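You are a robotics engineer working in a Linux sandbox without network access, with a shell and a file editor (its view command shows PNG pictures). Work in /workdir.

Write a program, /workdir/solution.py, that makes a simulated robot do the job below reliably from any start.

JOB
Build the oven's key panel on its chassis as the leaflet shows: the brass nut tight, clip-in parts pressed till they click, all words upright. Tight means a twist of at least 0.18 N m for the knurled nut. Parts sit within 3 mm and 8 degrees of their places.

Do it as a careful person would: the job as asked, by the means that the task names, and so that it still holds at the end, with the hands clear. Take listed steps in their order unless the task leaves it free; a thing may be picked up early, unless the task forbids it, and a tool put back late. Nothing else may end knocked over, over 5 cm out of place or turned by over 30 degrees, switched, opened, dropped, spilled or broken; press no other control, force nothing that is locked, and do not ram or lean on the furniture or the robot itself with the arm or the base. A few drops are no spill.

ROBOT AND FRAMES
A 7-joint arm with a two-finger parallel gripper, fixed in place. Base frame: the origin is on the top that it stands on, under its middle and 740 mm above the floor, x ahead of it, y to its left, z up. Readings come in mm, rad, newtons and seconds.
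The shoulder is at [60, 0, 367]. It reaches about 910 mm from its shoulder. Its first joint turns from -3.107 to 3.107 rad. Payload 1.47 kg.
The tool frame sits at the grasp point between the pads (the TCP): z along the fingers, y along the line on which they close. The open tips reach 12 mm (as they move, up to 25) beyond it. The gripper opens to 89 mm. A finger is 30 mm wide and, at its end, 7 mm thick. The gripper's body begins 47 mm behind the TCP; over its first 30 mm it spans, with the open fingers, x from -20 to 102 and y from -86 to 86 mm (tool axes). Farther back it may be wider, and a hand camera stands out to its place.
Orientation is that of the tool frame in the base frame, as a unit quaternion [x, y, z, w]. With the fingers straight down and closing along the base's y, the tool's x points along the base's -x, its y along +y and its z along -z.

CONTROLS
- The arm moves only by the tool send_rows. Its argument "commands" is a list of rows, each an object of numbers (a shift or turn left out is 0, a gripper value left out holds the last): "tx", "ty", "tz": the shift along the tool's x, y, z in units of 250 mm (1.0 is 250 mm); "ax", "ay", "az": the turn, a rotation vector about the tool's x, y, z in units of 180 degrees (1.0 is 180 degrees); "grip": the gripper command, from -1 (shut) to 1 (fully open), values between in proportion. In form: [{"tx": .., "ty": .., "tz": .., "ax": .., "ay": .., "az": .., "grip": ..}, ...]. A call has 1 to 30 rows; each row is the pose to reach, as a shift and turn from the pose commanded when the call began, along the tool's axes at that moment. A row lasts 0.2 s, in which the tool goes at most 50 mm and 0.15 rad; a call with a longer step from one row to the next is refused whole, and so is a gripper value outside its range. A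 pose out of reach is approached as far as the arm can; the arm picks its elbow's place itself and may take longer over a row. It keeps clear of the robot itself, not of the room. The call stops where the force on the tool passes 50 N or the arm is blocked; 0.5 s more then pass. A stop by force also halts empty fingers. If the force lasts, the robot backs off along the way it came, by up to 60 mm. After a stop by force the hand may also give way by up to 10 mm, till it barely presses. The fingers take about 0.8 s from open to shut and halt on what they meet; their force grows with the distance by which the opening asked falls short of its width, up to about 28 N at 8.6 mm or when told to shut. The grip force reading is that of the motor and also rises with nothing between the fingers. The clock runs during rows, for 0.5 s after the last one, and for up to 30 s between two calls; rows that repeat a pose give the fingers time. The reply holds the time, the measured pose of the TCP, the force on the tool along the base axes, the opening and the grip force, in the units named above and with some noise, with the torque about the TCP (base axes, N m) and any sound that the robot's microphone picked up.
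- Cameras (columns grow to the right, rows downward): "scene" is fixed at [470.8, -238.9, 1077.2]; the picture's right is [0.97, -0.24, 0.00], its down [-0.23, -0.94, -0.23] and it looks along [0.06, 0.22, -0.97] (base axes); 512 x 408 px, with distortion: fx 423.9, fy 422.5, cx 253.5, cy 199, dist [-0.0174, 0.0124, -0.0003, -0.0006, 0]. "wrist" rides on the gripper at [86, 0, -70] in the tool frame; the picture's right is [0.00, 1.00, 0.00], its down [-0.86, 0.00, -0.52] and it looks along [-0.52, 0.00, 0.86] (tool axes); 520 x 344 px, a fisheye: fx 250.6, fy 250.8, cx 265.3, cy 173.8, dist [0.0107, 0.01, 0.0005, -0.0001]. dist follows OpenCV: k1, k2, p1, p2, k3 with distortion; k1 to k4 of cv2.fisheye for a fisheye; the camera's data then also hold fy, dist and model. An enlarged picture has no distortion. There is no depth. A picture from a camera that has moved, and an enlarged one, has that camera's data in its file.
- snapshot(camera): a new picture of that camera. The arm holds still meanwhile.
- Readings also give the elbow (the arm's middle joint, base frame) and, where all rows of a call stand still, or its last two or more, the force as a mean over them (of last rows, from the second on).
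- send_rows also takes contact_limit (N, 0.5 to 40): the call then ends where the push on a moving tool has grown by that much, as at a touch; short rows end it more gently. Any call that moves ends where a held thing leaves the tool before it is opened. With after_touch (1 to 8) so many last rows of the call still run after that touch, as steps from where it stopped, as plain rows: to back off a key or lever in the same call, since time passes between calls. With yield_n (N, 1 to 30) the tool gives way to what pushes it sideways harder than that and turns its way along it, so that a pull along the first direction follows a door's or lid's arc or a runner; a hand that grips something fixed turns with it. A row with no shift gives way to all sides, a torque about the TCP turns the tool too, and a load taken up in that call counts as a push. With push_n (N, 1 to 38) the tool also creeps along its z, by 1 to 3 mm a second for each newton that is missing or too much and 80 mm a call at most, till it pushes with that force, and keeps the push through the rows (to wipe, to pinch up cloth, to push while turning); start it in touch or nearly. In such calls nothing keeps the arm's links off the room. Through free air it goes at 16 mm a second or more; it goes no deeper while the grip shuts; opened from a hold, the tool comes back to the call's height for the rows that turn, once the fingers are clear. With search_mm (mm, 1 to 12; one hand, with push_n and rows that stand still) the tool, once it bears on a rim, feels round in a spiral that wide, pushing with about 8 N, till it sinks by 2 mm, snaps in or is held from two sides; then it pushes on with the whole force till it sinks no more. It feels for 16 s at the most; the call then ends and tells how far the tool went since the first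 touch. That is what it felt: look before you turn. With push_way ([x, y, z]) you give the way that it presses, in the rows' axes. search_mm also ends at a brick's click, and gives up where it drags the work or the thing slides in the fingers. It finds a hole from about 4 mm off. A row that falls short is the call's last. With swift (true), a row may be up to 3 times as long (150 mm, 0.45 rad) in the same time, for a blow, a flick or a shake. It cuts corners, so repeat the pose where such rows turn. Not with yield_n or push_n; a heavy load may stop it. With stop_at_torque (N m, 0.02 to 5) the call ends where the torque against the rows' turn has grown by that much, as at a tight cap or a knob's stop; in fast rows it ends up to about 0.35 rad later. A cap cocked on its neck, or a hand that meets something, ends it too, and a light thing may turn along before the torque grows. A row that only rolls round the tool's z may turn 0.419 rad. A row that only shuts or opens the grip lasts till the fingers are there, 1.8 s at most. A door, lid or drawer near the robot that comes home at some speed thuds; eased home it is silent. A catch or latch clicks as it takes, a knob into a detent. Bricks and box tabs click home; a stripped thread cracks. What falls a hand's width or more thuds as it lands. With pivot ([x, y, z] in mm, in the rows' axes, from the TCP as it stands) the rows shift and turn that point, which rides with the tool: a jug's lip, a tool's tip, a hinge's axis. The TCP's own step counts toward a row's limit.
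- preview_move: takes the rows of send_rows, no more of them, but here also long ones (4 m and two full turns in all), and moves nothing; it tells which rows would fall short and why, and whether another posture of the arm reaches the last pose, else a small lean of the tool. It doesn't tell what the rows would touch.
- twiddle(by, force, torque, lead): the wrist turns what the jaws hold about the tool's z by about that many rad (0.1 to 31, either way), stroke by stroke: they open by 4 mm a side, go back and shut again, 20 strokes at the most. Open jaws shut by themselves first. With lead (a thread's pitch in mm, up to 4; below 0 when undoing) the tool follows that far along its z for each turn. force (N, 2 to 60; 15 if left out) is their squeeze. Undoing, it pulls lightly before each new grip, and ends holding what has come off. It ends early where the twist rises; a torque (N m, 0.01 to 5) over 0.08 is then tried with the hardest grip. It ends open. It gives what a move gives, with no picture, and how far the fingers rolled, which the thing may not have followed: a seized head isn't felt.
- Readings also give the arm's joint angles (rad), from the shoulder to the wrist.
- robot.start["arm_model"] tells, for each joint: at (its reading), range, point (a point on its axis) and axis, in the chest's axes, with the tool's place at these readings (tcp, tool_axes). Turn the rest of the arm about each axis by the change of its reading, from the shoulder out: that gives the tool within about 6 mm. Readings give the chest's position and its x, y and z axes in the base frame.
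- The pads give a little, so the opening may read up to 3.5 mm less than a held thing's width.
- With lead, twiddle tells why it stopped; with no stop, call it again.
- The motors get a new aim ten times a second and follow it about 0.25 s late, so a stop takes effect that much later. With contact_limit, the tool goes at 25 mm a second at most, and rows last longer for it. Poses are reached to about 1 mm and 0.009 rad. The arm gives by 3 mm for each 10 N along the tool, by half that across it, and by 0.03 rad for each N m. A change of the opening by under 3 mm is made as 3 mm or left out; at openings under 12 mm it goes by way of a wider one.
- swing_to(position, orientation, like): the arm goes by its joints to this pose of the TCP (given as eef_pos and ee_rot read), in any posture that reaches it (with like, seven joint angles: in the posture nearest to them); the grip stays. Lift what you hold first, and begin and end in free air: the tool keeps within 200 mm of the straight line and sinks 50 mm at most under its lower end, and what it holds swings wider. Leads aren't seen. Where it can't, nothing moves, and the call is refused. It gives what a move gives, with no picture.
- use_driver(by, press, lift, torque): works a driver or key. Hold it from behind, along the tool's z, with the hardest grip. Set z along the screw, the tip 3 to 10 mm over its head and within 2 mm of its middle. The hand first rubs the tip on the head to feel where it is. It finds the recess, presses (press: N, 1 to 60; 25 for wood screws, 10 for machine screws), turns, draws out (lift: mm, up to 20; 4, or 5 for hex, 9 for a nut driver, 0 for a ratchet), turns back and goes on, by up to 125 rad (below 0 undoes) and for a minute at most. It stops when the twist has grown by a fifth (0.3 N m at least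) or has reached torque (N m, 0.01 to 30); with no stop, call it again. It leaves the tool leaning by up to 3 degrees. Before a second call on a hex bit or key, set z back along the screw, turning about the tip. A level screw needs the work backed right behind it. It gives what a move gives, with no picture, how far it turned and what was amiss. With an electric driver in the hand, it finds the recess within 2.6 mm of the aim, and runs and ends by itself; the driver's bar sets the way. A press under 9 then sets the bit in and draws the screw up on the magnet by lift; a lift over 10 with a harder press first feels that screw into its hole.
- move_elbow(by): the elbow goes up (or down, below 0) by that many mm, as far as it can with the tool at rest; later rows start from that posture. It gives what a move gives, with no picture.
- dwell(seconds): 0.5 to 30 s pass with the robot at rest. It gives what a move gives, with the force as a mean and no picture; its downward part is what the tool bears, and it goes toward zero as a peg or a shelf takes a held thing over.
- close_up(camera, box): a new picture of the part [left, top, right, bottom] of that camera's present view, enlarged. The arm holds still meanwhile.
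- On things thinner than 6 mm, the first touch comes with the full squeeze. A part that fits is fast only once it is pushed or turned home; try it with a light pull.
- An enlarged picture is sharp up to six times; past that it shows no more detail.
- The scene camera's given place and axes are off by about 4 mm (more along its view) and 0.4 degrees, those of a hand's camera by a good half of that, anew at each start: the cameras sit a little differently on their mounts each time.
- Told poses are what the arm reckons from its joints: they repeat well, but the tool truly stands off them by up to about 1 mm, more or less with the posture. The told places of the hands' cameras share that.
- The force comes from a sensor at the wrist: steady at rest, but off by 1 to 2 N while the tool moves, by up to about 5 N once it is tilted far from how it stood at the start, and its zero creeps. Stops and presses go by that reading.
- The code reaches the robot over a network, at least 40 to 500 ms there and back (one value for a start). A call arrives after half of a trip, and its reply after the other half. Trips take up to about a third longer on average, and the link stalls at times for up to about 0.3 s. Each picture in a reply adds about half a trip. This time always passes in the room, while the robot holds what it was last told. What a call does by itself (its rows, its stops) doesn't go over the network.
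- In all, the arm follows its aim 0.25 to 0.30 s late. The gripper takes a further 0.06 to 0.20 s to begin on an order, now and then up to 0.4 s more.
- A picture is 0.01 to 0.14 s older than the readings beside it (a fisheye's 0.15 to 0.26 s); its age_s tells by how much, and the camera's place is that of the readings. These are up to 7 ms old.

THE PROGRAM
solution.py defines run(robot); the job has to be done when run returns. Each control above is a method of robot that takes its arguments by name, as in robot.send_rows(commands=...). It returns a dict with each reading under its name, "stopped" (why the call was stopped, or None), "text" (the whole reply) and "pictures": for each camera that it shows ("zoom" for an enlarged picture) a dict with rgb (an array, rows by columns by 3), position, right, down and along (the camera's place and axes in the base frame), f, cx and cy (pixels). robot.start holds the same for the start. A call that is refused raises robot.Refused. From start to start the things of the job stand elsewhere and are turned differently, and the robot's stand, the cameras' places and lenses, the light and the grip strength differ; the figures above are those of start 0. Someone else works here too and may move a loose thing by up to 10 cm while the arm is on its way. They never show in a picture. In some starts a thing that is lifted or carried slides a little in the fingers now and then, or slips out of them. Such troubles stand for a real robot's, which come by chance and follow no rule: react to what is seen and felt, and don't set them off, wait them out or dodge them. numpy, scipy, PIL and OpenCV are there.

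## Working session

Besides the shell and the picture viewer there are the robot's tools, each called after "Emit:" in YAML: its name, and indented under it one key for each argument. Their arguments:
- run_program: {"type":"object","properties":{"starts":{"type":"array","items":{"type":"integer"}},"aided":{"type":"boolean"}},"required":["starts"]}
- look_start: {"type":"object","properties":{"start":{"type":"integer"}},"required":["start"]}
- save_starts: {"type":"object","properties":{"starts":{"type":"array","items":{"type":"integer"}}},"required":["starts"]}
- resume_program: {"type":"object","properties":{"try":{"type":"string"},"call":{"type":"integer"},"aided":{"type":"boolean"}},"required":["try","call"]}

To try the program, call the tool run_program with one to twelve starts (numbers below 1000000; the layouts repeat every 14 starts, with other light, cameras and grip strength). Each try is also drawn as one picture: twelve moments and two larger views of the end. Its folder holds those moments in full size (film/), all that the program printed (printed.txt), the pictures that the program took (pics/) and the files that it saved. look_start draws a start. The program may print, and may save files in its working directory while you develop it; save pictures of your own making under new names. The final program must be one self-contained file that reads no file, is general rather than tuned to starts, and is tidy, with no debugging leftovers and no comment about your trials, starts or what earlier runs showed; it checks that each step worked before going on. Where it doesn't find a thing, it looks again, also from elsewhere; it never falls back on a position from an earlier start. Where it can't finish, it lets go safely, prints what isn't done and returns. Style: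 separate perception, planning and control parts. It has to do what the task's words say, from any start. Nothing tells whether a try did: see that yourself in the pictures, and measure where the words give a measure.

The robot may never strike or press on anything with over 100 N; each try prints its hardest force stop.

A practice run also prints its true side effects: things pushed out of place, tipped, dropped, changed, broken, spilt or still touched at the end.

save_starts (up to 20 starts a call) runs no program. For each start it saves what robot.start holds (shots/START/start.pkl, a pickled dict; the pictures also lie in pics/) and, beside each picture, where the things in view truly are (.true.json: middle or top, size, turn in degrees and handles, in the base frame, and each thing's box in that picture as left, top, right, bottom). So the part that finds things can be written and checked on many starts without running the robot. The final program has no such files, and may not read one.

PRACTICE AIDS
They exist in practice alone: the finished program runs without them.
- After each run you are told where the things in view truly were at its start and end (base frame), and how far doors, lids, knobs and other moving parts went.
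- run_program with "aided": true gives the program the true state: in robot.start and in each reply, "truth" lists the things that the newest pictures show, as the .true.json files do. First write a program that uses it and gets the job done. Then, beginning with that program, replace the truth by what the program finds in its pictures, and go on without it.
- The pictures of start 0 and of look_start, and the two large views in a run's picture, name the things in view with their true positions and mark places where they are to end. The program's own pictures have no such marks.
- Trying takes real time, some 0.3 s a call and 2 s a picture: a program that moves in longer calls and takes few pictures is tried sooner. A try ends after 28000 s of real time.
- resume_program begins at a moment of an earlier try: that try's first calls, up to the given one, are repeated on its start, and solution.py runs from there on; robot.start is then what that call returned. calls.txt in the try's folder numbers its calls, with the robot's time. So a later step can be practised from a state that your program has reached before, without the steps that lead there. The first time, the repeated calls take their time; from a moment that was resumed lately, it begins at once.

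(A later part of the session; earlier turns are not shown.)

```bash
cd /workdir; cat src/00_head.py src/10_geometry.py src/20_product.py
```

```text
"""Builds the microwave oven key panel on its chassis, in the order of the leaflet.

Lengths are in mm, angles in rad unless a name says otherwise, poses are 4x4 matrices.
The file has five parts: geometry, product data, perception, planning and control.
"""
import itertools
import re
from dataclasses import dataclass, field
from functools import cached_property, lru_cache

import cv2
import numpy as np
from scipy import ndimage, sparse
from scipy.spatial.transform import Rotation


# =============================================================================
# Geometry
# =============================================================================

UP = np.array([0.0, 0.0, 1.0])


def unit(v):
    v = np.asarray(v, float)
    return v / np.maximum(np.linalg.norm(v, axis=-1, keepdims=True), 1e-12)


def wrap(angle, period=2 * np.pi):
    return (angle + period / 2) % period - period / 2


def pose(position=(0, 0, 0), turn=(0, 0, 0)):
    """Pose from a position and a rotation vector."""
    T = np.eye(4)
    T[:3, :3] = cv2.Rodrigues(np.array(turn, float))[0]
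    T[:3, 3] = position
    return T


def flat_pose(x, y, z=0.0, yaw=0.0):
    return pose((x, y, z), (0, 0, yaw))


def inverse(T):
    out = np.eye(4)
    out[:3, :3] = T[:3, :3].T
    out[:3, 3] = -T[:3, :3].T @ T[:3, 3]
    return out


def apply(T, points):
    return np.asarray(points, float) @ T[:3, :3].T + T[:3, 3]


def shifted(T, by):
    out = T.copy()
    out[:3, 3] += by
    return out


def turn_of(T):
    return Rotation.from_matrix(T[:3, :3]).as_rotvec()


def yaw_of(T):
    return np.arctan2(T[1, 0], T[0, 0])


def heading(yaw):
    return np.array([np.cos(yaw), np.sin(yaw), 0.0])


def turn_between(a, b):
    """The least turn that takes one direction to another."""
    axis = np.cross(a, b)
    return pose(turn=unit(axis if np.linalg.norm(axis) > 1e-9 else (1, 0, 0)) * np.arctan2(np.linalg.norm(axis), np.dot(a, b)))


def angle_between(A, B):
    return np.linalg.norm(turn_of(inverse(A) @ B))


def box_corners(low, high):
    return np.array(list(itertools.product(*zip(low, high))))


def tool_pose(position, yaw, pitch=0.0, roll=0.0):
    """Fingers down with the camera side towards yaw; a positive pitch swings the tips that way."""
    return flat_pose(*position, yaw) @ pose(turn=(np.pi + roll, 0, 0)) @ pose(turn=(0, pitch, 0))


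class Shape:
    """A thing as the camera sees it: short pieces of its edges, round walls, and solids that hide them."""

    def __init__(self):
        self.pieces, self.walls, self.blocks, self.posts = [], [], [], []

    def edge(self, a, b, face1, face2, bevel=0.0, weight=1.0, tone=0, step=4.0):
        """A straight convex edge between two faces; tone is +1 for a light thing on a dark ground."""
        a, b = np.array(a, float), np.array(b, float)
        length = np.linalg.norm(b - a)
        count = max(1, int(round(length / step)))
        for share in (np.arange(count) + 0.5) / count:
            middle = (a + b) / 2 + (b - a) * (share - 0.5) * (1 - min(2.0 / length, 0.4))
            self.pieces.append(np.r_[middle, (b - a) / length, face1, face2, 0.4 * length / count, bevel, weight, tone])
        return self

    def rim(self, size, z, up, at=(0, 0), inward=False, **look):
        """The four edges of a rectangle at height z; up is +1 on a top face, -1 on a bottom face."""
        half, centre = np.array(size) / 2, np.r_[at, z]
        for axis, side in itertools.product((0, 1), (-1, 1)):
            out, along = np.eye(3)[axis] * side, np.eye(3)[1 - axis] * half[1 - axis]
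            middle = centre + out * half[axis]
            self.edge(middle - along, middle + along, UP * up, -out if inward else out, **look)
        return self

    def block(self, size, z0, z1, at=(0, 0)):
        half = np.array(size) / 2
        self.blocks.append(np.r_[np.array(at) - half, z0, np.array(at) + half, z1])
        return self

    def post(self, radius, z0, z1, at=(0, 0)):
        self.posts.append(np.r_[at, radius, z0, z1])
        return self

    def box(self, size, z0, z1, at=(0, 0), solid=True, **look):
        self.rim(size, z1, 1, at, **look).rim(size, z0, -1, at, **look)
        if z1 - z0 > 3.5:
            for sx, sy in itertools.product((-1, 1), (-1, 1)):
                corner = np.array(at) + np.array(size) * (sx, sy) / 2
                self.edge(np.r_[corner, z0], np.r_[corner, z1], (sx, 0, 0), (0, sy, 0), **look)
        return self.block(size, z0, z1, at) if solid else self

    def collar(self, outer, inner, z0, z1, at=(0, 0), **look):
        """A rectangular wall round an opening."""
        self.box(outer, z0, z1, at, solid=False, **look)
        self.rim(inner, z1, 1, at, True, **look).rim(inner, z0, -1, at, True, **look)
        for axis, side in itertools.product((0, 1), (-1, 1)):
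            size, shift = list(outer), np.zeros(2)
            size[axis] = (outer[axis] - inner[axis]) / 2
            shift[axis] = side * (outer[axis] + inner[axis]) / 4
            self.block(size, z0, z1, np.array(at) + shift)
        return self

    def circle(self, radius, z, face1, face2, at=(0, 0), bevel=0.0, weight=1.0, tone=0, count=24):
        """A round edge between two faces whose normals are given as (outward, upward)."""
        for angle in np.arange(count) * 2 * np.pi / count:
            out = heading(angle)
            faces = [unit(out * face[0] + UP * face[1]) for face in (face1, face2)]
            self.pieces.append(np.r_[np.r_[at, z] + out * radius, np.cross(UP, out), faces[0], faces[1],
                                     min(2.4 / count, 0.1) * radius, bevel, weight, tone])
        return self

    def turned(self, profile, at=(0, 0), **look):
        """A turned body; its profile of (radius, z) runs from the underside over the outside to the top."""
        profile = np.array(profile, float)
        steps = np.diff(profile, axis=0)
        faces = unit(np.c_[steps[:, 1], -steps[:, 0]])
        for (radius, z), face1, face2 in zip(profile[1:-1], faces[:-1], faces[1:]):
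            if face1[0] * face2[1] - face1[1] * face2[0] > 0.05:
                self.circle(radius, z, face1, face2, at, **look)
        for (r0, z0), (r1, z1) in zip(profile[:-1], profile[1:]):
            if abs(r1 - r0) < 1e-6 and z1 - z0 > 2:
                self.post(r0, z0, z1, at)
                self.walls.append(np.r_[at, r0, z0, z1, look.get("weight", 1.0), look.get("tone", 0)])
        return self

    def add(self, other, at):
        """Take in another shape, shifted to a place."""
        x, y, z = at
        self.pieces += [np.r_[piece[:3] + at, piece[3:]] for piece in other.pieces]
        self.walls += [wall + (x, y, 0, z, z, 0, 0) for wall in other.walls]
        self.blocks += [block + (x, y, z, x, y, z) for block in other.blocks]
        self.posts += [post + (x, y, 0, z, z) for post in other.posts]
        return self

    @cached_property
    def boxes(self):
        """The lowest and the highest corner of the box round each solid."""
        return np.reshape(self.blocks + [(x - r, y - r, z0, x + r, y + r, z1) for x, y, r, z0, z1 in self.posts], (-1, 2, 3))

    @cached_property
    def bounds(self):
        return self.boxes[:, 0].min(0), self.boxes[:, 1].max(0)

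    def gap(self, points):
        """The distance of each point from the nearest solid; below zero inside one."""
        outside = [np.maximum(block[:3] - points, points - block[3:]) for block in self.blocks]
        outside += [np.c_[np.hypot(*(points[:, :2] - (x, y)).T) - radius, np.maximum(z0 - points[:, 2], points[:, 2] - z1)]
                    for x, y, radius, z0, z1 in self.posts]
        return np.min([np.linalg.norm(np.maximum(out, 0), axis=1) + np.minimum(out.max(1), 0) for out in outside], axis=0)

    def skin(self, step):
        """Points all over the faces of the blocks."""
        points = []
        for block in self.blocks:
            lines = [np.linspace(low, high, int((high - low) / step) + 2) for low, high in zip(block[:3], block[3:])]
            filled = np.stack(np.meshgrid(*lines), -1).reshape(-1, 3)
            points.append(filled[((filled == block[:3]) | (filled == block[3:])).any(1)])
        return np.concatenate(points)

    def hides(self, points, eye, margin=-0.15):
        """Which points a solid, grown by margin, hides from the eye."""
        ray = eye - points
        ray = np.where(np.abs(ray) < 1e-9, 1e-9, ray)

        def crosses(blocks):
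            t0 = (blocks[None, :, :3] - margin - points[:, None]) / ray[:, None]
            t1 = (blocks[None, :, 3:] + margin - points[:, None]) / ray[:, None]
            enter, leave = np.minimum(t0, t1).max(2), np.maximum(t0, t1).min(2)
            return ((enter < leave) & (leave > 0) & (enter < 1)).any(1)

        hidden = np.zeros(len(points), bool)
        if not (self.blocks or self.posts) or not crosses(np.concatenate(self.bounds)[None]).any():
            return hidden
        if self.blocks:
            hidden |= crosses(np.array(self.blocks))
        for x, y, radius, z0, z1 in self.posts:
            t0, t1 = (z0 - margin - points[:, 2]) / ray[:, 2], (z1 + margin - points[:, 2]) / ray[:, 2]
            first, last = np.maximum(np.minimum(t0, t1), 0), np.minimum(np.maximum(t0, t1), 1)
            offset = points[:, :2] - (x, y)
            nearest = np.clip(-(offset * ray[:, :2]).sum(1) / (ray[:, :2] ** 2).sum(1), first, last)
            hidden |= (first < last) & (np.linalg.norm(offset + ray[:, :2] * nearest[:, None], axis=1) < radius + margin)
        return hidden

    def seen_from(self, eye, cull=True):
        """The edge pieces as seen from the eye (in the shape's frame); hidden ones get no weight or are left out."""
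        rows = list(self.pieces)
        for x, y, radius, z0, z1, weight, tone in self.walls:
            towards = np.arctan2(eye[1] - y, eye[0] - x)
            spread = np.arccos(min(radius / max(np.hypot(eye[0] - x, eye[1] - y), 1e-6), 1.0))
            count = max(1, int(round((z1 - z0) / 3)))
            for side, k in itertools.product((-1, 1), range(count)):
                out = heading(towards + side * spread)
                along = np.cross(UP, out)
                rows.append(np.r_[np.r_[x, y, z0 + (z1 - z0) * (k + 0.5) / count] + out * radius, UP, unit(out + along),
                                  unit(out - along), 0.4 * (z1 - z0) / count, 0.0, weight * (spread > 0.9), tone])
        rows = np.array(rows)
        points, tangent, face1, face2 = (rows[:, k:k + 3] for k in (0, 3, 6, 9))
        half, bevel, weight, tone = rows[:, 12:].T
        view = unit(eye - points)
        facing = np.c_[(face1 * view).sum(1), (face2 * view).sum(1)]
        outline = facing.min(1) < 0.0
        out = unit(np.cross(tangent, view))
        out *= np.where(((face1 + face2) * out).sum(1) < 0, -1.0, 1.0)[:, None]
        weight = weight * np.where(outline, 1.0, np.where(facing.min(1) < 0.15, 0.5, 0.3))
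        weight = weight * (facing.max(1) > 0.15) * (np.abs((tangent * view).sum(1)) < 0.93)
        weight = weight * ~self.hides(points, eye)
        points = points + bevel[:, None] * (np.where(outline[:, None], out, unit(face1 + face2)) - face1 - face2)
        edges = Edges(points, tangent * half[:, None], out, weight, tone * outline, outline)
        return edges.pick(weight > 0) if cull else edges


@dataclass
class Edges:
    points: np.ndarray
    span: np.ndarray
    out: np.ndarray
    weight: np.ndarray
    tone: np.ndarray
    outline: np.ndarray

    def pick(self, which):
        return Edges(*(values[which] for values in vars(self).values()))



# =============================================================================
# Product data: the parts, the chassis and the leaflet's steps
# =============================================================================
# A part's frame has its origin in the middle of its underside and x the way its words read.
# The chassis' frame has its origin in the middle of the plate's top and y towards the display.

PLATE_HEIGHT, WOOD_SIZE = 24.0, (139.5, 278.5)
THREAD_PITCH, NUT_TORQUE = 1.0, 0.25    # mm, and N m with a margin over the 0.18 asked for
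DISPLAY_Y, KEYS_Y, WELLS_Y, OPEN_Y = 101.7, 33.67, -81.34, -114.37
BEEPER_AT, SHAFT_AT = (-34.0, -14.36), (0.0, -40.35)
KEY_PITCH = (26.0, 14.5)
UP_FACE = (0, 1)
KEY_PLACES = [(i * KEY_PITCH[0], j * KEY_PITCH[1]) for j in (1, -1) for i in (-1, 0, 1)]


@dataclass(eq=False)
class Body:
    """What parts of one build have in common."""
    size: tuple
    shape: Shape
    entry: float         # how far above home it can first meet something
    guided: float        # how far above home it is safely within its guides
    tips: float          # height of the finger tips over its underside while it is fitted
    round: bool = False
    deck: float = None   # height of the face that has its outline, if that is not its top
    prod: tuple = None   # height and heading of the shut finger tips where they press on it
    coiled: bool = False
    either_end: bool = False    # it is the same upside down

    def __post_init__(self):
        self.deck = self.deck or self.size[2]
        self.prod = self.prod or (self.size[2], -np.pi / 2)
        self.centre = UP * self.size[2] / 2
        self.solid = Shape().post(self.size[0] / 2, 0, self.size[2]) if self.round else self.shape

    def outline(self, grow=0.0, z=0.0, step=3.0):
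        """Points round the body's footprint."""
        a, b = self.size[0] / 2 + grow, self.size[1] / 2 + grow
        if self.round:
            angles = np.linspace(0, 2 * np.pi, int(2 * np.pi * a / step) + 4, endpoint=False)
            return np.c_[a * np.cos(angles), a * np.sin(angles), 0 * angles + z]
        xs, ys = np.linspace(-a, a, int(2 * a / step) + 2), np.linspace(-b, b, int(2 * b / step) + 2)
        return np.array([(x, y, z) for x in xs for y in (-b, b)] + [(x, y, z) for x in (-a, a) for y in ys[1:-1]])

    def corners(self, grow=0.0):
        a, b = self.size[0] / 2 + grow, self.size[1] / 2 + grow
        return box_corners((-a, -b, 0), (a, b, self.size[2]))

    def skin(self):
        """Points over the body's sides and underside."""
        rings = [self.outline(-inset, 0.0, 7.0) for inset in np.arange(0, self.size[1] / 2, 7.0)]
        return np.concatenate(rings + [self.outline(0.0, z, 7.0) for z in (self.size[2] / 2, self.size[2])])

    def rolled(self, turn):
        """A turn about the body's centre."""
        return pose(self.centre, turn) @ pose(-self.centre)


@dataclass(eq=False)
class Part:
    name: str
    body: Body
    colour: tuple              # red, green and blue, with the table's grey as one
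    seat: tuple                # its origin on the chassis when it is home
    mark: np.ndarray = None    # what is printed on its top
    worded: bool = False
    joint: str = "clip"        # or "thread", or "rest" for a part that only lies on its place
    turn: float = 0.0          # heading of the hand on the chassis while a round part is fitted


MARK_SCALE = 4    # pixels of a mark to the mm


def stroke_mark(size, strokes, width, light=True):
    """A printed sign, drawn from strokes; rows run with y."""
    fine = 8 * MARK_SCALE
    image = np.zeros((size[1] * fine, size[0] * fine), np.uint8)
    lines = [np.round((np.array(stroke) + np.array(size) / 2) * fine).astype(np.int32) for stroke in strokes]
    cv2.polylines(image, lines, False, 255, int(width * fine))
    return cv2.resize(image, None, fx=1 / 8, fy=1 / 8, interpolation=cv2.INTER_AREA) * np.float32(1 if light else -1)


LETTERS = {
    "S": [[(1, .8), (.75, 1), (.25, 1), (0, .78), (.2, .56), (.8, .44), (1, .22), (.75, 0), (.25, 0), (0, .2)]],
    "T": [[(0, 1), (1, 1)], [(.5, 1), (.5, 0)]],
    "O": [[(0, .3), (0, .7), (.28, 1), (.72, 1), (1, .7), (1, .3), (.72, 0), (.28, 0), (0, .3)]],
    "P": [[(0, 0), (0, 1), (.75, 1), (1, .8), (1, .6), (.75, .4), (0, .4)]],
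    "A": [[(0, 0), (.5, 1), (1, 0)], [(.15, .3), (.85, .3)]],
    "R": [[(0, 0), (0, 1), (.7, 1), (.92, .82), (.92, .62), (.7, .45), (0, .45)], [(.55, .45), (1, 0)]],
    "E": [[(1, 0), (0, 0), (0, 1), (1, 1)], [(0, .5), (.9, .5)]],
    "N": [[(0, 0), (0, 1), (1, 0), (1, 1)]],
}


def word_mark(word, spans, height):
    width = 0.19 * height
    strokes = [(left + width / 2, (width - height) / 2) + np.array(stroke) * (right - left - width, height - width)
               for letter, (left, right) in zip(word, spans) for stroke in LETTERS[letter]]
    return stroke_mark((int(spans[-1][1]) * 2 + 2, 10), strokes, width)


def cap_marks():
    """The signs on the six small caps, in the order of the key card."""
    around, along = np.linspace(0, 2 * np.pi, 25), np.linspace(-5.7, 5.7, 25)
    circle = np.c_[np.cos(around), np.sin(around)]
    signs = [([[4.2 * circle[k], -4.2 * circle[k]] for k in (2, 6, 10)], True),
             ([np.c_[along, y - 0.7 * np.sin(along * 1.15)] for y in (-2.8, 0, 2.8)], True),
             ([[(-2.7, 4.2), (2.7, 4.2), (-2.7, -4.2), (2.7, -4.2), (-2.7, 4.2)]], False),
             ([[(-3.5, 0), (3.5, 0)]], False),
             ([radius * circle for radius in (4.4, 1.8, 1.0, 0.3)], True),
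             ([[(-3.5, 0), (3.5, 0)], [(0, -3.5), (0, 3.5)]], True)]
    return [stroke_mark((15, 10), strokes, 1.1, light) for strokes, light in signs]


def washer_shape(radius, bore, height, chamfer):
    shape = Shape().turned([(bore + 1, 0), (radius - chamfer, 0), (radius, chamfer), (radius, height - chamfer),
                            (radius - chamfer, height), (bore + 1, height), (bore, height - 1), (bore, 1), (bore + 1, 0)])
    shape.posts.pop()
    return shape


def peg_shape(radius, height, foot, head, **look):
    return Shape().turned([(0, 0), (radius - foot, 0), (radius, foot), (radius, height - head),
                           (radius - head, height), (0, height)], **look)


def spring_shape():
    shape = Shape().turned([(0, 0), (5.4, 0), (5.4, 13.5), (0, 13.5)], count=16)
    return shape.circle(4.2, 13.5, UP_FACE, (-1, 0), count=16)


def key_shape(size):
    return Shape().box(size[:2], 0, size[2], bevel=0.5)


def display_board_shape():
    shape = Shape().box((66, 28), 6.9, 8.5, bevel=0.3)
    return shape.box((49.5, 18.8), 8.5, 16.4, bevel=0.3).box((50, 18), 0, 6.9, bevel=0.3)


def switch_board_shape():
    shape = Shape().box((72, 47), 6.9, 8.5, bevel=0.3).box((40, 18), 0, 6.9, bevel=0.3)
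    for at in KEY_PLACES:
        shape.rim((10, 10), 12, 1, at, bevel=0.4, step=5).block((10, 10), 8.5, 12, at)
    return shape


def frame_shape():
    shape = Shape().box((88, 58), 0, 18, bevel=0.5).rim((82, 52), 0, -1, inward=True)
    for at in KEY_PLACES:
        shape.rim((20.8, 14.8), 18, 1, at, inward=True, bevel=0.3, step=5)
    return shape


def cover_shape():
    shape = Shape().box((84, 44), 0, 20, bevel=0.4).rim((78, 38), 0, -1, inward=True)
    return shape.rim((56.5, 24.4), 20, 1, inward=True, weight=2.0)


def chassis_shape():
    shape = Shape().box((95, 264), -11, 0.4, bevel=1.0, step=9, weight=0.3).block(WOOD_SIZE, -PLATE_HEIGHT, -11)
    shape.collar((56.7, 24.7), (50.5, 18.5), 0.6, 5.8, (0, DISPLAY_Y), tone=1, bevel=0.75)
    shape.collar((46.7, 24.7), (40.5, 18.5), 0.6, 5.8, (0, KEYS_Y), tone=1, bevel=0.75)
    for side in (-1, 1):
        for x, y, length in ((37.2, DISPLAY_Y, 37.2), (39.2, KEYS_Y, 51.2), (23.2, OPEN_Y, 19.3)):
            shape.box((3, length), 0.6, 5.8, (side * x, y), tone=1, bevel=1.06)
        for y in (-90, 90):
            shape.block((22, 25), -11, 2, (side * 58.6, y))
        shape.collar((38.65, 22.65), (32.5, 16.55), 0.6, 6.9, (side * 25, WELLS_Y), bevel=0.75)
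        shape.turned([(0, 0.4), (3.05, 0.4), (3.05, 9.7), (1.85, 10.9), (0, 10.9)], (side * 12.5, OPEN_Y), tone=1, count=12)
    shape.turned([(7.22, 0.6), (9.45, 0.6), (10.35, 1.5), (10.35, 4), (9.45, 4.9), (8.12, 4.9), (7.22, 4), (7.22, 1.8), (8, 0.6)],
                 BEEPER_AT, tone=1)
    shape.turned([(0, 0.4), (5, 0.4), (5, 18), (3.4, 19.6), (3, 19.6), (3, 27.2), (1.8, 28.4), (0, 28.4)], SHAFT_AT,
                 count=16, weight=0.5)
    return shape


def leaflet_shape():
    """A leaning sheet's frame has its origin in the middle of its foot and y up the sheet."""
    shape = Shape().rim((421, 298), 0, 1, (0, 149), step=12).block((421, 298), -100, 0, (0, 149))
    for x, y0 in ((-202, 8), (-101, 95), (1, 8), (103, 95), (204, 8)):
        shape.edge((x, y0, 0), (x, 270, 0), UP, (1, 0, 0), step=15, weight=0.5)
    return shape.rim((34, 67), 0, 1, (104, 46), step=6)


def card_shape():
    shape = Shape().rim((201, 201), 0, 1, (0, 100), step=12).block((201, 201), -100, 0, (0, 100))
    return shape.rim((178, 160), 0, 1, (0, 88), step=10).rim((164, 76), 0, 1, (0, 99), step=10, weight=0.5)


CHASSIS = chassis_shape()
SHEET_LEAN = pose(turn=(np.radians(60), 0, 0))
# Each sheet's shape, and where it may stand: a middle in the chassis' frame, a distance and an angle.
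SHEETS = [(leaflet_shape(), (0, 230), 110, 16), (card_shape(), (380, 230), 170, 50)]
ROBOT_STAND = Shape().block((400, 346), 68, 102, (-59, 43)).block((320, 230), 0, 70, (-50, 10)).post(72, 100, 440, (60, 0))


def leaflet_steps():
    """The parts in the order in which the leaflet has them fitted."""
    gold, green, slate = (1.05, 0.78, 0.24), (0.30, 0.68, 0.38), (0.46, 0.50, 0.58)
    beeper = Body((14, 14, 13), peg_shape(7, 13.3, 0.8, 0.6).circle(1.4, 13.3, UP_FACE, UP_FACE, count=8, weight=3),
                  5, 3.3, 6.5, round=True)
    switch_board = Body((72, 47, 12), switch_board_shape(), 6, 4.3, 2.5, deck=8.5, prod=(8.5, 0.0))
    display_board = Body((66, 28, 16.4), display_board_shape(), 6, 4.3, 2.5, deck=8.5)
    ring = Body((46, 46, 7.6), washer_shape(23.1, 5.35, 7.6, 0.85), 23, 1.5, 1.8, round=True)
    spring = Body((11, 11, 14), spring_shape(), 11, 1.5, 7, round=True, coiled=True, either_end=True)
    nut = Body((25.5, 25.5, 9), washer_shape(12.65, 5.26, 9.2, 0.8), 16, 8.5, 2.0, round=True, either_end=True)
    frame = Body((88, 58, 18), frame_shape(), 12, 4.3, 6)
    cover = Body((84, 44, 20), cover_shape(), 14, 4.3, 9)
    cap = Body((20, 14, 16), key_shape((20, 14, 16)), 6, 4.9, 10)
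    key = Body((32, 16, 17), key_shape((32, 16, 17)), 7, 5.4, 9.5)
    bar = Body((56, 26, 18), key_shape((56, 26, 18)), 14, 4.3, 9)
    knob = Body((36, 36, 21), peg_shape(18.1, 21.3, 0.8, 0.1).circle(15, 0, (0, -1), (-1, 0), weight=2), 19, 6.3, 8, round=True)
    caps = {"blue": (0.38, 0.70, 1.08), "orange": (1.33, 0.74, 0.27), "yellow": (1.36, 1.16, 0.33),
            "white": (1.33, 1.33, 1.28), "purple": (0.78, 0.52, 0.93), "black": (0.27, 0.27, 0.27)}
    hole = stroke_mark((8, 8), [[(0, -0.05), (0, 0.05)]], 2.8, light=False)
    colon = stroke_mark((4, 14), [[(0, y - 0.1), (0, y + 0.1)] for y in (1.2, -4.45)], 2.0)
    start = word_mark("START", [(-12.5, -8), (-7.6, -3.1), (-3.2, 1.8), (2.6, 7.4), (7.8, 12.3)], 5.4)
    stop = word_mark("STOP", [(-12.4, -7), (-6.4, -1), (-0.7, 5.8), (6.7, 12)], 6.4)
    opens = word_mark("OPEN", [(-14.8, -7.4), (-6.1, -0.1), (1.1, 7.1), (8.3, 14.7)], 7.4)
    return [
        Part("beeper", beeper, gold, (*BEEPER_AT, 0), hole),
        Part("switch board", switch_board, green, (0, KEYS_Y, 0)),
        Part("display board", display_board, green, (0, DISPLAY_Y, 0), colon, worded=True),
        Part("scale ring", ring, (1.3, 1.3, 1.3), (*SHAFT_AT, 0), joint="rest", turn=np.radians(-75)),
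        Part("left spring", spring, (0.7, 0.7, 0.7), (-12.5, OPEN_Y, 0), joint="rest"),
        Part("right spring", spring, (0.7, 0.7, 0.7), (12.5, OPEN_Y, 0), joint="rest"),
        Part("knurled nut", nut, gold, (*SHAFT_AT, 7.6), joint="thread"),
        Part("key frame", frame, slate, (0, KEYS_Y, 0)),
        Part("display cover", cover, slate, (0, DISPLAY_Y, 0)),
        *[Part(f"{name} cap", cap, colour, (x, KEYS_Y + y, 12), mark)
          for (name, colour), (x, y), mark in zip(caps.items(), KEY_PLACES, cap_marks())],
        Part("START key", key, (0.36, 0.88, 0.45), (25, WELLS_Y, 0), start, worded=True),
        Part("STOP key", key, (1.12, 0.33, 0.30), (-25, WELLS_Y, 0), stop, worded=True),
        Part("OPEN key", bar, slate, (0, OPEN_Y, 0), opens, worded=True),
        Part("timer knob", knob, (0.3, 0.3, 0.3), (*SHAFT_AT, 8.7)),
    ]


# The hand, in the tool frame.

FULL_OPENING = 89.0
RELEASE = 4.5    # how much the jaws open to let a fitted part go


def tip_reach(opening):
    """How far the finger tips stand beyond the TCP; the fingers swing on links as they shut."""
    return np.sqrt(55.0 ** 2 - (opening / 2 - 9.0) ** 2) - 30.0


def finger_shape(opening):
    shape, tip = Shape(), tip_reach(opening)
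    for side, (width, thickness, back, front) in itertools.product((-1, 1), ((30, 7, 38, 0), (18, 13, 38, 10))):
        shape.block((width, thickness), tip - back, tip - front, (0, side * (opening + thickness) / 2))
    return shape


def palm_shape(opening):
    """The fingers' links, the gripper's body and the camera on its stalk."""
    shape, tip = Shape(), tip_reach(opening)
    for side, (thickness, back, front) in itertools.product((-1, 1), ((22, 50, 38), (35, 62, 50))):
        shape.block((34, thickness), tip - back, tip - front, (0, side * (opening + thickness) / 2))
    shape.block((34, 106 + 0.76 * opening), -95, tip - 62).block((40, 112), -77, -47).block((60, 116), -105, -77)
    shape.block((76, 116), -200, -105).block((38, 48), -138, -85, (-39, 0))
    return shape.block((40, 30), -98, -57, (90, 0)).block((50, 14), -130, -85, (55, 0))
```

```bash
cd /workdir; cat src/30_view.py src/32_fit.py src/34_find.py
```

```text
# =============================================================================
# Perception: pictures and the fitting of shapes to them
# =============================================================================

def grain_of(image, blur):
    """Where an image has edges and how they run: (cos, sin) of twice the normal's angle, spread by blur."""
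    dx, dy = (cv2.Sobel(image, cv2.CV_32F, order, 1 - order, scale=0.125) for order in (1, 0))
    grain = np.dstack([(dx * dx - dy * dy).sum(2), 2 * (dx * dy).sum(2)])
    power = np.linalg.norm(grain, axis=2, keepdims=True)
    grain *= np.sqrt(power) / (power + 0.01) / (np.sqrt(power) + 0.25)
    return cv2.GaussianBlur(grain, (0, 0), blur) * max(1.0, 0.6 * blur)


class View:
    """A picture with its camera's pose in the base frame, and the fingers that are in it as (shape, pose) pairs."""

    def __init__(self, picture, correction=np.eye(4), hand=()):
        self.rgb = np.asarray(picture["rgb"], np.float32)
        self.told = np.eye(4)
        self.told[:3, :3] = Rotation.from_matrix(np.c_[picture["right"], picture["down"], picture["along"]]).as_matrix()
        self.told[:3, 3] = picture["position"]
        self.pose = self.told @ correction
        self.focal = np.array([picture["f"], picture.get("fy", picture["f"])], float)
        self.centre = np.array([picture["cx"], picture["cy"]], float)
        self.model, self.dist = picture.get("model"), picture.get("dist")
        self.size = np.array(self.rgb.shape[1::-1])
        self.shade = np.sqrt(self.rgb + 12.0)
        self.hand, self.grain_cache = list(hand), {}

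    def grain(self, blur):
        if blur not in self.grain_cache:
            self.grain_cache[blur] = grain_of(cv2.GaussianBlur(self.shade, (0, 0), 0.8), blur)
        return self.grain_cache[blur]

    def pixels(self, points):
        """Pixels of points given in the camera's frame."""
        xy, depth = points[..., :2], points[..., 2:]
        if self.model == "fisheye":
            radius = np.maximum(np.linalg.norm(xy, axis=-1, keepdims=True), 1e-9)
            angle = np.arctan2(radius, depth)
            xy = xy / radius * angle * (1 + sum(k * angle ** (2 * i + 2) for i, k in enumerate(self.dist)))
        else:
            xy = xy / np.maximum(depth, 1e-3)
            if self.model == "radial":
                square = np.minimum((xy ** 2).sum(-1, keepdims=True), 1.0)
                xy = xy * (1 + self.dist[0] * square + self.dist[1] * square ** 2)
        return xy * self.focal + self.centre

    def project(self, points):
        return self.pixels(apply(inverse(self.pose), points))

    def pixels_per_mm(self, point):
        return self.focal[0] / max(apply(inverse(self.pose), point)[2], 1.0)

    def shows(self, pixels, border=4):
        return ((pixels > border) & (pixels < self.size - 1 - border)).all(-1)

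    def sample(self, pixels, image=None):
        image = self.rgb if image is None else image
        grid = np.asarray(pixels, np.float32).reshape(-1, pixels.shape[-2], 2)
        values = cv2.remap(image, grid, None, cv2.INTER_LINEAR, borderMode=cv2.BORDER_REPLICATE)
        return values.reshape(pixels.shape[:-1] + image.shape[2:])

    def flat(self, plane, xs, ys, image=None):
        """The picture as it falls on the plane z = 0 of a pose, with a row for each y, and where it has pixels."""
        x, y = np.meshgrid(xs, ys)
        pixels = self.project(apply(plane, np.dstack([x, y, 0 * x])))
        return self.sample(pixels, image), self.shows(pixels, 1)

    def edge_pixels(self, edges, in_camera):
        """Middles, half spans and outward normals of edge pieces in the picture."""
        middle = self.pixels(apply(in_camera, edges.points))
        span = self.pixels(apply(in_camera, edges.points + edges.span)) - middle
        normal = unit(span[:, ::-1] * (1, -1))
        outward = self.pixels(apply(in_camera, edges.points + 0.3 * edges.out)) - middle
        return middle, span, normal * np.where((normal * outward).sum(1) < 0, -1.0, 1.0)[:, None]


class Matches:
    """For each edge piece, the few steps in colour that the picture shows across it."""

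    def __init__(self, view, edges, in_camera, reach):
        self.view, self.edges = view, edges
        self.middle, span, self.normal = view.edge_pixels(edges, in_camera)
        across = np.arange(-np.ceil(reach) - 3, np.ceil(reach) + 3.1, 0.5)
        grid = (self.middle[:, None, None] + np.linspace(-1, 1, 7)[None, :, None, None] * span[:, None, None]
                + across[None, None, :, None] * self.normal[:, None, None])
        slope = ndimage.gaussian_filter1d(view.sample(grid, view.shade).mean(1), 1.8, axis=1, order=1) * 2
        strength = np.linalg.norm(slope, axis=2)
        strength *= slope.sum(2) * edges.tone[:, None] <= 0
        before, here, after = strength[:, :-2], strength[:, 1:-1], strength[:, 2:]
        peak = (here > before) & (here >= after) & (np.abs(across[1:-1]) <= reach)
        place = across[1:-1] + 0.25 * (after - before) / np.maximum(2 * here - before - after, 1e-6)
        best = np.argsort(-here * peak, axis=1)[:, :3]
        self.offset = np.take_along_axis(place, best, 1)
        self.strength = np.take_along_axis(here * peak, best, 1)

    def misses(self, in_camera, points=None):
        """How far each piece lies from where it was sought, along its normal, in pixels."""
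        points = self.edges.points if points is None else points
        return ((self.view.pixels(apply(in_camera, points)) - self.middle) * self.normal).sum(1)


@dataclass
class Fit:
    pose: np.ndarray
    score: float     # share of the edges in sight that the picture bears out
    seen: float      # share of the edges facing the camera that are in sight


def edges_in_sight(shape, T, view, covers=(), margin=1.0):
    """The edges of a shape at pose T that the view shows, and their share; covers are (shape, pose) pairs."""
    edges = shape.seen_from(apply(inverse(T), view.pose[:3, 3]))
    points = apply(T, edges.points)
    keep = view.shows(view.project(points))
    for cover, place in [*covers, *view.hand]:
        back = inverse(place)
        keep &= ~cover.hides(apply(back, points), apply(back, view.pose[:3, 3]), margin)
    return edges.pick(keep), edges.weight[keep].sum() / max(edges.weight.sum(), 1e-9)


def solve_edges(sights, place, slack, rounds):
    """Gauss-Newton on values that place(values, index) turns into a shape's pose in each camera.

    sights(values) gives (view, edges) pairs, slack is the prior's deviation for each value, and
    rounds lists (reach, spread) in pixels. Returns the values and the share of edges that agree.
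    """
    slack = np.array(slack, float)
    values, score = np.zeros(len(slack)), 0.0
    for reach, spread in rounds:
        found = [(index, Matches(view, edges, place(values, index), reach))
                 for index, (view, edges) in enumerate(sights(values)) if len(edges.points) > 5]
        if not found:
            return values, 0.0
        misses = lambda v: np.concatenate([matches.misses(place(v, index)) for index, matches in found])
        start = misses(values)
        slopes = np.stack([(misses(values + step) - start) * 1e3 for step in np.diag(slack) * 1e-3], 1)
        offset = np.concatenate([matches.offset for _, matches in found])
        strength = np.concatenate([matches.strength for _, matches in found])
        weight = np.concatenate([matches.edges.weight for _, matches in found])
        clear = strength ** 2 / (strength ** 2 + 0.15 ** 2)
        change, rows = np.zeros(len(slack)), np.arange(len(start))
        for _ in range(6):
            close = 1 / (1 + ((offset - (start + slopes @ change)[:, None]) / spread) ** 2) ** 2
            best = np.argmax(np.sqrt(strength) * clear * close, axis=1)
            trust = weight * (clear * close)[rows, best]
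            normal = slopes.T @ (slopes * trust[:, None]) + np.eye(len(slack))
            change = np.linalg.solve(normal, slopes.T @ (trust * (offset[rows, best] - start)) - values / slack)
        values, score = values + change * slack, trust.sum() / weight.sum()
    return values, score


def refine(shape, views, guess, slack, covers=(), rounds=((8, 4), (5, 2), (3, 1.5))):
    """Fit a shape's pose; slack is how far it may shift along and turn about its own axes."""
    at = lambda values: guess @ pose(values[:3], values[3:])
    cameras = [inverse(view.pose) for view in views]
    values, score = solve_edges(lambda v: [(view, edges_in_sight(shape, at(v), view, covers)[0]) for view in views],
                                lambda v, index: cameras[index] @ at(v), slack, rounds)
    return Fit(at(values), score, max(edges_in_sight(shape, at(values), view, covers)[1] for view in views))


def agreements(shape, view, guess, shifts, blur, covers=()):
    """How well a shape's edges lie along the picture's, for each shift of a guessed pose; blur is in pixels."""
    camera = inverse(view.pose)
    edges, _ = edges_in_sight(shape, guess, view, covers)
    if len(edges.points) < 6:
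        return np.zeros(len(shifts))
    edges = edges.pick(np.unique(np.linspace(0, len(edges.points) - 1, 90).astype(int)))
    x, y = view.edge_pixels(edges, camera @ guess)[2].T
    pixels = view.pixels(np.float32(apply(camera @ guess, edges.points)) + np.float32(shifts @ camera[:3, :3].T)[:, None])
    grain = view.sample(pixels, view.grain(blur))
    return np.maximum(grain[..., 0] * (x * x - y * y) + grain[..., 1] * 2 * x * y, 0) @ edges.weight / edges.weight.sum()


def search(shape, view, guesses, shifts, blur, covers=(), count=1):
    """The best few of the guessed poses, each tried at all the shifts (base frame)."""
    scores = np.array([agreements(shape, view, guess, shifts, blur, covers) for guess in guesses])
    best = []
    while len(best) < count and (not best or scores.max() > 0):
        i, j = np.unravel_index(np.argmax(scores), scores.shape)
        best.append(shifted(guesses[i], shifts[j]))
        scores[:, np.linalg.norm(shifts - shifts[j], axis=1) < 4] = 0
    return best


def grid(reach, step, axes=((1, 0, 0), (0, 1, 0))):
    """Shifts that fill a disc in the plane of two axes."""
    line = np.arange(-np.floor(reach / step), np.floor(reach / step) + 1) * step
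    flat = np.array(list(itertools.product(line, line)))
    return flat[np.linalg.norm(flat, axis=1) <= reach] @ np.array(axes, float)


def calibrate(shape, views, guess):
    """Where the hand camera truly sits and where the chassis is, from views taken at several headings."""
    slack = [3, 3, 3, 0.006, 0.006, 0.006, 10, 10, 0.02, 0.002, 0.002, 0.05] + [0.2, 0.2, 0.2] * len(views)
    mount = lambda v: pose(v[:3], v[3:6])
    at = lambda v: guess @ pose(v[6:9], v[9:12])
    camera = lambda v, index: shifted(views[index].told @ mount(v), v[12 + 3 * index:15 + 3 * index])

    def sights(values):
        for index, view in enumerate(views):
            view.pose = camera(values, index)
            yield view, edges_in_sight(shape, at(values), view)[0]

    values, score = solve_edges(sights, lambda v, index: inverse(camera(v, index)) @ at(v), slack,
                                ((22, 14), (16, 8), (10, 4), (5, 2), (3, 1.5)))
    return mount(values), Fit(at(values), score, 1.0)


ON_TABLE = (4, 4, 0.5, 0.002, 0.002, 0.08)


def find_chassis(shape, view):
    """The chassis in a wide view, found by its dark plate between two strips of wood."""
    xs, ys = np.arange(250, 800, 3.0), np.arange(-520, 480, 3.0)
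    flat, shown = view.flat(flat_pose(0, 0, 13), xs, ys)
    warmth = (flat[..., 0] - flat[..., 2]) / (flat.sum(2) + 60) * shown
    x, y = np.meshgrid(*[np.arange(-53, 54) * 3.0] * 2)
    best = []
    for yaw in np.radians(np.arange(-90, 90, 5)):
        across, along = np.abs(x * np.cos(yaw) + y * np.sin(yaw)), np.abs(y * np.cos(yaw) - x * np.sin(yaw))
        strips = (across > 50) & (across < 69) & (along < 138)
        others = (across < 85) & (along < 152) & ~strips
        match = cv2.filter2D(warmth, -1, strips / strips.sum() - others / others.sum())
        row, column = np.unravel_index(np.argmax(match), match.shape)
        best.append((match[row, column], xs[column], ys[row], yaw))
    _, x, y, yaw = max(best)
    fits = []
    for flip in (0, np.pi):
        guesses = [flat_pose(x, y, PLATE_HEIGHT, yaw + flip + turn) for turn in np.radians(np.arange(-6, 7, 1.5))]
        for guess in search(shape, view, guesses, grid(80, 2.0), 1.0, count=4):
            fits.append(refine(shape, [view], guess, ON_TABLE, rounds=((3, 2), (2, 1))))
    best = max(fits, key=lambda fit: fit.score * fit.seen)
    return Fit(flat_pose(*best.pose[:2, 3], PLATE_HEIGHT, yaw_of(best.pose)), best.score, best.seen)


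def find_sheet(sheet, view, chassis, covers):
    """The leaflet or the key card, which lean back on the table behind the chassis."""
    shape, middle, reach, angle = sheet
    x, y, _ = apply(chassis, (*middle, 0))
    turns = yaw_of(chassis) + np.radians(np.arange(-angle, angle + 1, 3))
    rough = search(shape, view, [flat_pose(x, y, 0, turn) @ SHEET_LEAN for turn in turns], grid(reach, 6), 2.5, covers, 6)
    fits = []
    for guess in rough:
        guesses = [flat_pose(*guess[:3, 3], yaw_of(guess) + turn) @ SHEET_LEAN for turn in np.radians(np.arange(-3, 4))]
        guess = search(shape, view, guesses, grid(10, 2), 1.0, covers)[0]
        fits.append(refine(shape, [view], guess, (3, 2, 2, 0.02, 0.02, 0.01), covers, ((3, 2), (2, 1.5))))
    return max(fits, key=lambda fit: fit.score * min(2 * fit.seen, 1))


def silhouette(view, shape, place, grow=0.0):
    """The pixels that a shape's solids cover."""
    mask = np.zeros(view.rgb.shape[:2], np.uint8)
    camera = inverse(view.pose) @ place
    for low, high in shape.boxes:
        points = apply(camera, list(itertools.product(*np.linspace(low - grow, high + grow, 7).T)))
        points = points[points[:, 2] > 0.2 * np.linalg.norm(points, axis=1)]
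        if len(points) > 2:
            cv2.fillConvexPoly(mask, cv2.convexHull(view.pixels(points).astype(np.int32)), 1)
    return mask


def table_colour(view, chassis):
    """The table's colour beside the chassis."""
    flat, shown = view.flat(chassis @ pose((0, 0, -PLATE_HEIGHT)), np.arange(85, 300, 3.0), np.arange(-130, 130, 3.0))
    return np.median(flat[shown], axis=0)


def table_edge(view, chassis):
    """Where the table ends in front of the chassis, as a y of the chassis' frame."""
    ys = np.arange(-420.0, -145.0)
    flat, shown = view.flat(chassis @ pose((0, 0, -PLATE_HEIGHT)), np.arange(-100, 200, 4.0), ys, view.shade)
    steps = np.linalg.norm(ndimage.gaussian_filter1d(flat, 2.0, axis=0, order=1), axis=2) * shown
    return ys[np.argmax(np.median(steps, axis=1))]


def colour_misses(part, colours, table, steps):
    """How far colours are from a part's own, given that light and glare vary."""
    seen, best = colours / table, np.inf
    glare = np.linspace(0, 2, steps).reshape((-1,) + (1,) * seen.ndim)
    for gain in np.geomspace(0.35, 2.6, steps):
        miss = np.minimum(np.hypot(gain * np.array(part.colour), glare), 250 / table) - seen
        miss = 2.5 * np.linalg.norm(miss, axis=-1) / (seen.mean(-1) + 0.5) + 0.18 * glare[..., 0]
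        best = np.minimum(best, miss.min(0) + 0.25 * np.log(gain) ** 2)
    return best


def surface_miss(part, view, place, table):
    """How unlike the part the picture is where it is posed: in colour, and for a spring in the glint of its coils."""
    pixels = view.project(apply(place, part.body.outline(-1.9, part.body.deck - 0.5, 1.5)))
    pixels = pixels[view.shows(pixels)]
    if len(pixels) < 6:
        return 0.5
    miss = 0.6 * max(float(colour_misses(part, np.median(view.sample(pixels), axis=0), table, 32)) - 0.12, 0)
    if part.body.coiled:
        scale, grey = view.pixels_per_mm(place[:3, 3]), view.shade.mean(2)
        detail = cv2.GaussianBlur(grey, (0, 0), max(0.25 * scale, 0.7)) - cv2.GaussianBlur(grey, (0, 0), 0.8 * scale)
        inside = np.concatenate([part.body.outline(grow, z) for grow in (-3.5, -2, -0.7) for z in (4.5, 9, 13)])
        miss += 0.3 * (0.7 - min(np.percentile(np.abs(view.sample(view.project(apply(place, inside)), detail)), 30) / 0.12, 1))
    return miss


def mark_match(part, view, place):
    """How well a part's print matches the picture as it is posed, and turned by half a turn."""
    rows, columns = part.mark.shape
    xs, ys = ((np.arange(count + 8) - (count + 7) / 2) / MARK_SCALE for count in (columns, rows))
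    flat = view.flat(place @ pose((0, 0, part.body.size[2])), xs, ys)[0].mean(2)
    flat -= cv2.GaussianBlur(flat, (0, 0), 3 * MARK_SCALE)
    mark = cv2.GaussianBlur(part.mark, (0, 0), 0.3 * MARK_SCALE)
    mark -= cv2.GaussianBlur(mark, (0, 0), 3 * MARK_SCALE)
    contrast = flat[6:-6, 6:-6].std()
    return [cv2.matchTemplate(np.ascontiguousarray(image), mark, cv2.TM_CCOEFF_NORMED).max() * contrast / np.hypot(contrast, 2.0)
            for image in (flat, flat[::-1, ::-1])]


@dataclass
class Sighting:
    part: Part
    pose: np.ndarray
    quality: float    # about 0.7 for a good sight of the right part, under 0.35 for a wrong one
    legible: bool     # its print, if it has one, was read

    @property
    def sure(self):
        return self.legible and self.quality > 0.45


def judge(part, view, fit, table):
    """Whether a fitted shape is this part, with its pose turned the way its print reads."""
    quality = fit.score * min(1.0, fit.seen / 0.8) - surface_miss(part, view, fit.pose, table)
    if part.mark is None:
        return Sighting(part, fit.pose, quality, True)
    upright, turned = mark_match(part, view, fit.pose)
    legible = max(upright, turned) > 0.58 and (abs(upright - turned) > 0.15 or not part.worded)
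    place = fit.pose @ flat_pose(0, 0, 0, np.pi) if legible and part.worded and turned > upright else fit.pose
    return Sighting(part, place, quality + 0.3 * (min(max(upright, turned), 0.7) - 0.6), legible)


def disc(radius):
    return cv2.getStructuringElement(cv2.MORPH_ELLIPSE, (2 * radius + 1,) * 2)


def things_on_table(view, xs, ys, table, covers):
    """A map of what differs from the table, less the known things."""
    plane = flat_pose(0, 0, 8)
    known = sum(silhouette(view, shape, place, 1.0) for shape, place in covers + view.hand).astype(np.float32)
    flat, shown = view.flat(plane, xs, ys, cv2.GaussianBlur(view.rgb, (0, 0), 1.0))
    known = (view.flat(plane, xs, ys, known)[0] > 0) | ~shown
    sharp = np.linalg.norm(view.flat(plane, xs, ys, view.grain(0.5))[0], axis=2)
    light = (flat / table).mean(2)
    tint = np.linalg.norm(flat / table - light[..., None], axis=2) / (light + 0.1)
    bare = (tint < 0.12) & (light > 0.55) & (sharp < 0.25)
    things = cv2.morphologyEx((~bare & ~known).astype(np.uint8), cv2.MORPH_CLOSE, disc(2))
    holes, _ = ndimage.label(things == 0)
    things[np.bincount(holes.ravel())[holes] < 2000] = 1
    return cv2.morphologyEx(things * ~known, cv2.MORPH_OPEN, disc(2))


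def find_parts(view, parts, scene, covers, region):
    """All that the view shows of these parts, standing on the table within a region (x0, y0, x1, y1)."""
    xs, ys, table = np.arange(region[0], region[2], 1.0), np.arange(region[1], region[3], 1.0), scene.table
    things = things_on_table(view, xs, ys, table, covers)
    on_table = scene.from_edge(np.dstack([*np.meshgrid(xs, ys), np.zeros(things.shape)])) > 6
    sightings = []
    for body in sorted({part.body for part in parts}, key=lambda body: -body.size[0] * body.size[1]):
        room = (cv2.distanceTransform(things, cv2.DIST_L2, 5) > 0.3 * body.size[1]) & on_table
        labels, count = ndimage.label(room)
        step = 1 if body.size[0] < 15 else 2
        turns = [0.0] if body.round else np.arange(0, np.pi, min(5.0 / body.size[0], 0.2))
        for label in range(1, count + 1):
            rows, columns = np.nonzero(labels[::step, ::step] == label)
            if not 0 < len(rows) < 8000:
                continue
            spots = np.c_[xs[::step][columns], ys[::step][rows], 0 * rows]
            middle = spots.mean(0)
            guesses = [flat_pose(*middle, turn) for turn in turns]
            for guess in search(body.shape, view, guesses, spots - middle, step, covers, 2 + len(rows) * step ** 2 // 500):
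                fit = refine(body.shape, [view], guess, ON_TABLE, covers, ((4, 2), (3, 1.5), (2, 1)))
                seen = [judge(part, view, fit, table) for part in parts if part.body is body]
                sightings += [sighting for sighting in seen if sighting.quality > 0.25]
                if max(sighting.quality for sighting in seen) > (0.52 if body.size[0] > 30 else 0.65):
                    outline = apply(fit.pose, body.outline(-1.0))[:, :2] - region[:2]
                    cv2.fillConvexPoly(things, cv2.convexHull(outline.astype(np.int32)), 0)
    return sightings


def overlap(body, place, other, its_place):
    """Whether two standing bodies claim the same piece of table."""
    def reaches_into(a, A, b, B):
        local = apply(inverse(B) @ A, np.r_[a.outline(-3.0), [(0, 0, 0)]])[:, :2]
        half = np.array(b.size[:2]) / 2
        return (np.linalg.norm(local, axis=1) < half[0] if b.round else (np.abs(local) < half).all(1)).any()
    return reaches_into(body, place, other, its_place) or reaches_into(other, its_place, body, place)


def assign(sightings):
    """One sighting for each part, the surest first; a small thing inside a large one is part of that."""
    rank = lambda sighting: sighting.quality + 0.1 * np.log(sighting.part.body.size[0] / 20) + 0.1 * sighting.legible
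    chosen = {}
    for new in sorted(sightings, key=rank, reverse=True):
        if new.part not in chosen and not any(overlap(new.part.body, new.pose, old.part.body, old.pose) for old in chosen.values()):
            chosen[new.part] = new
    return chosen
```

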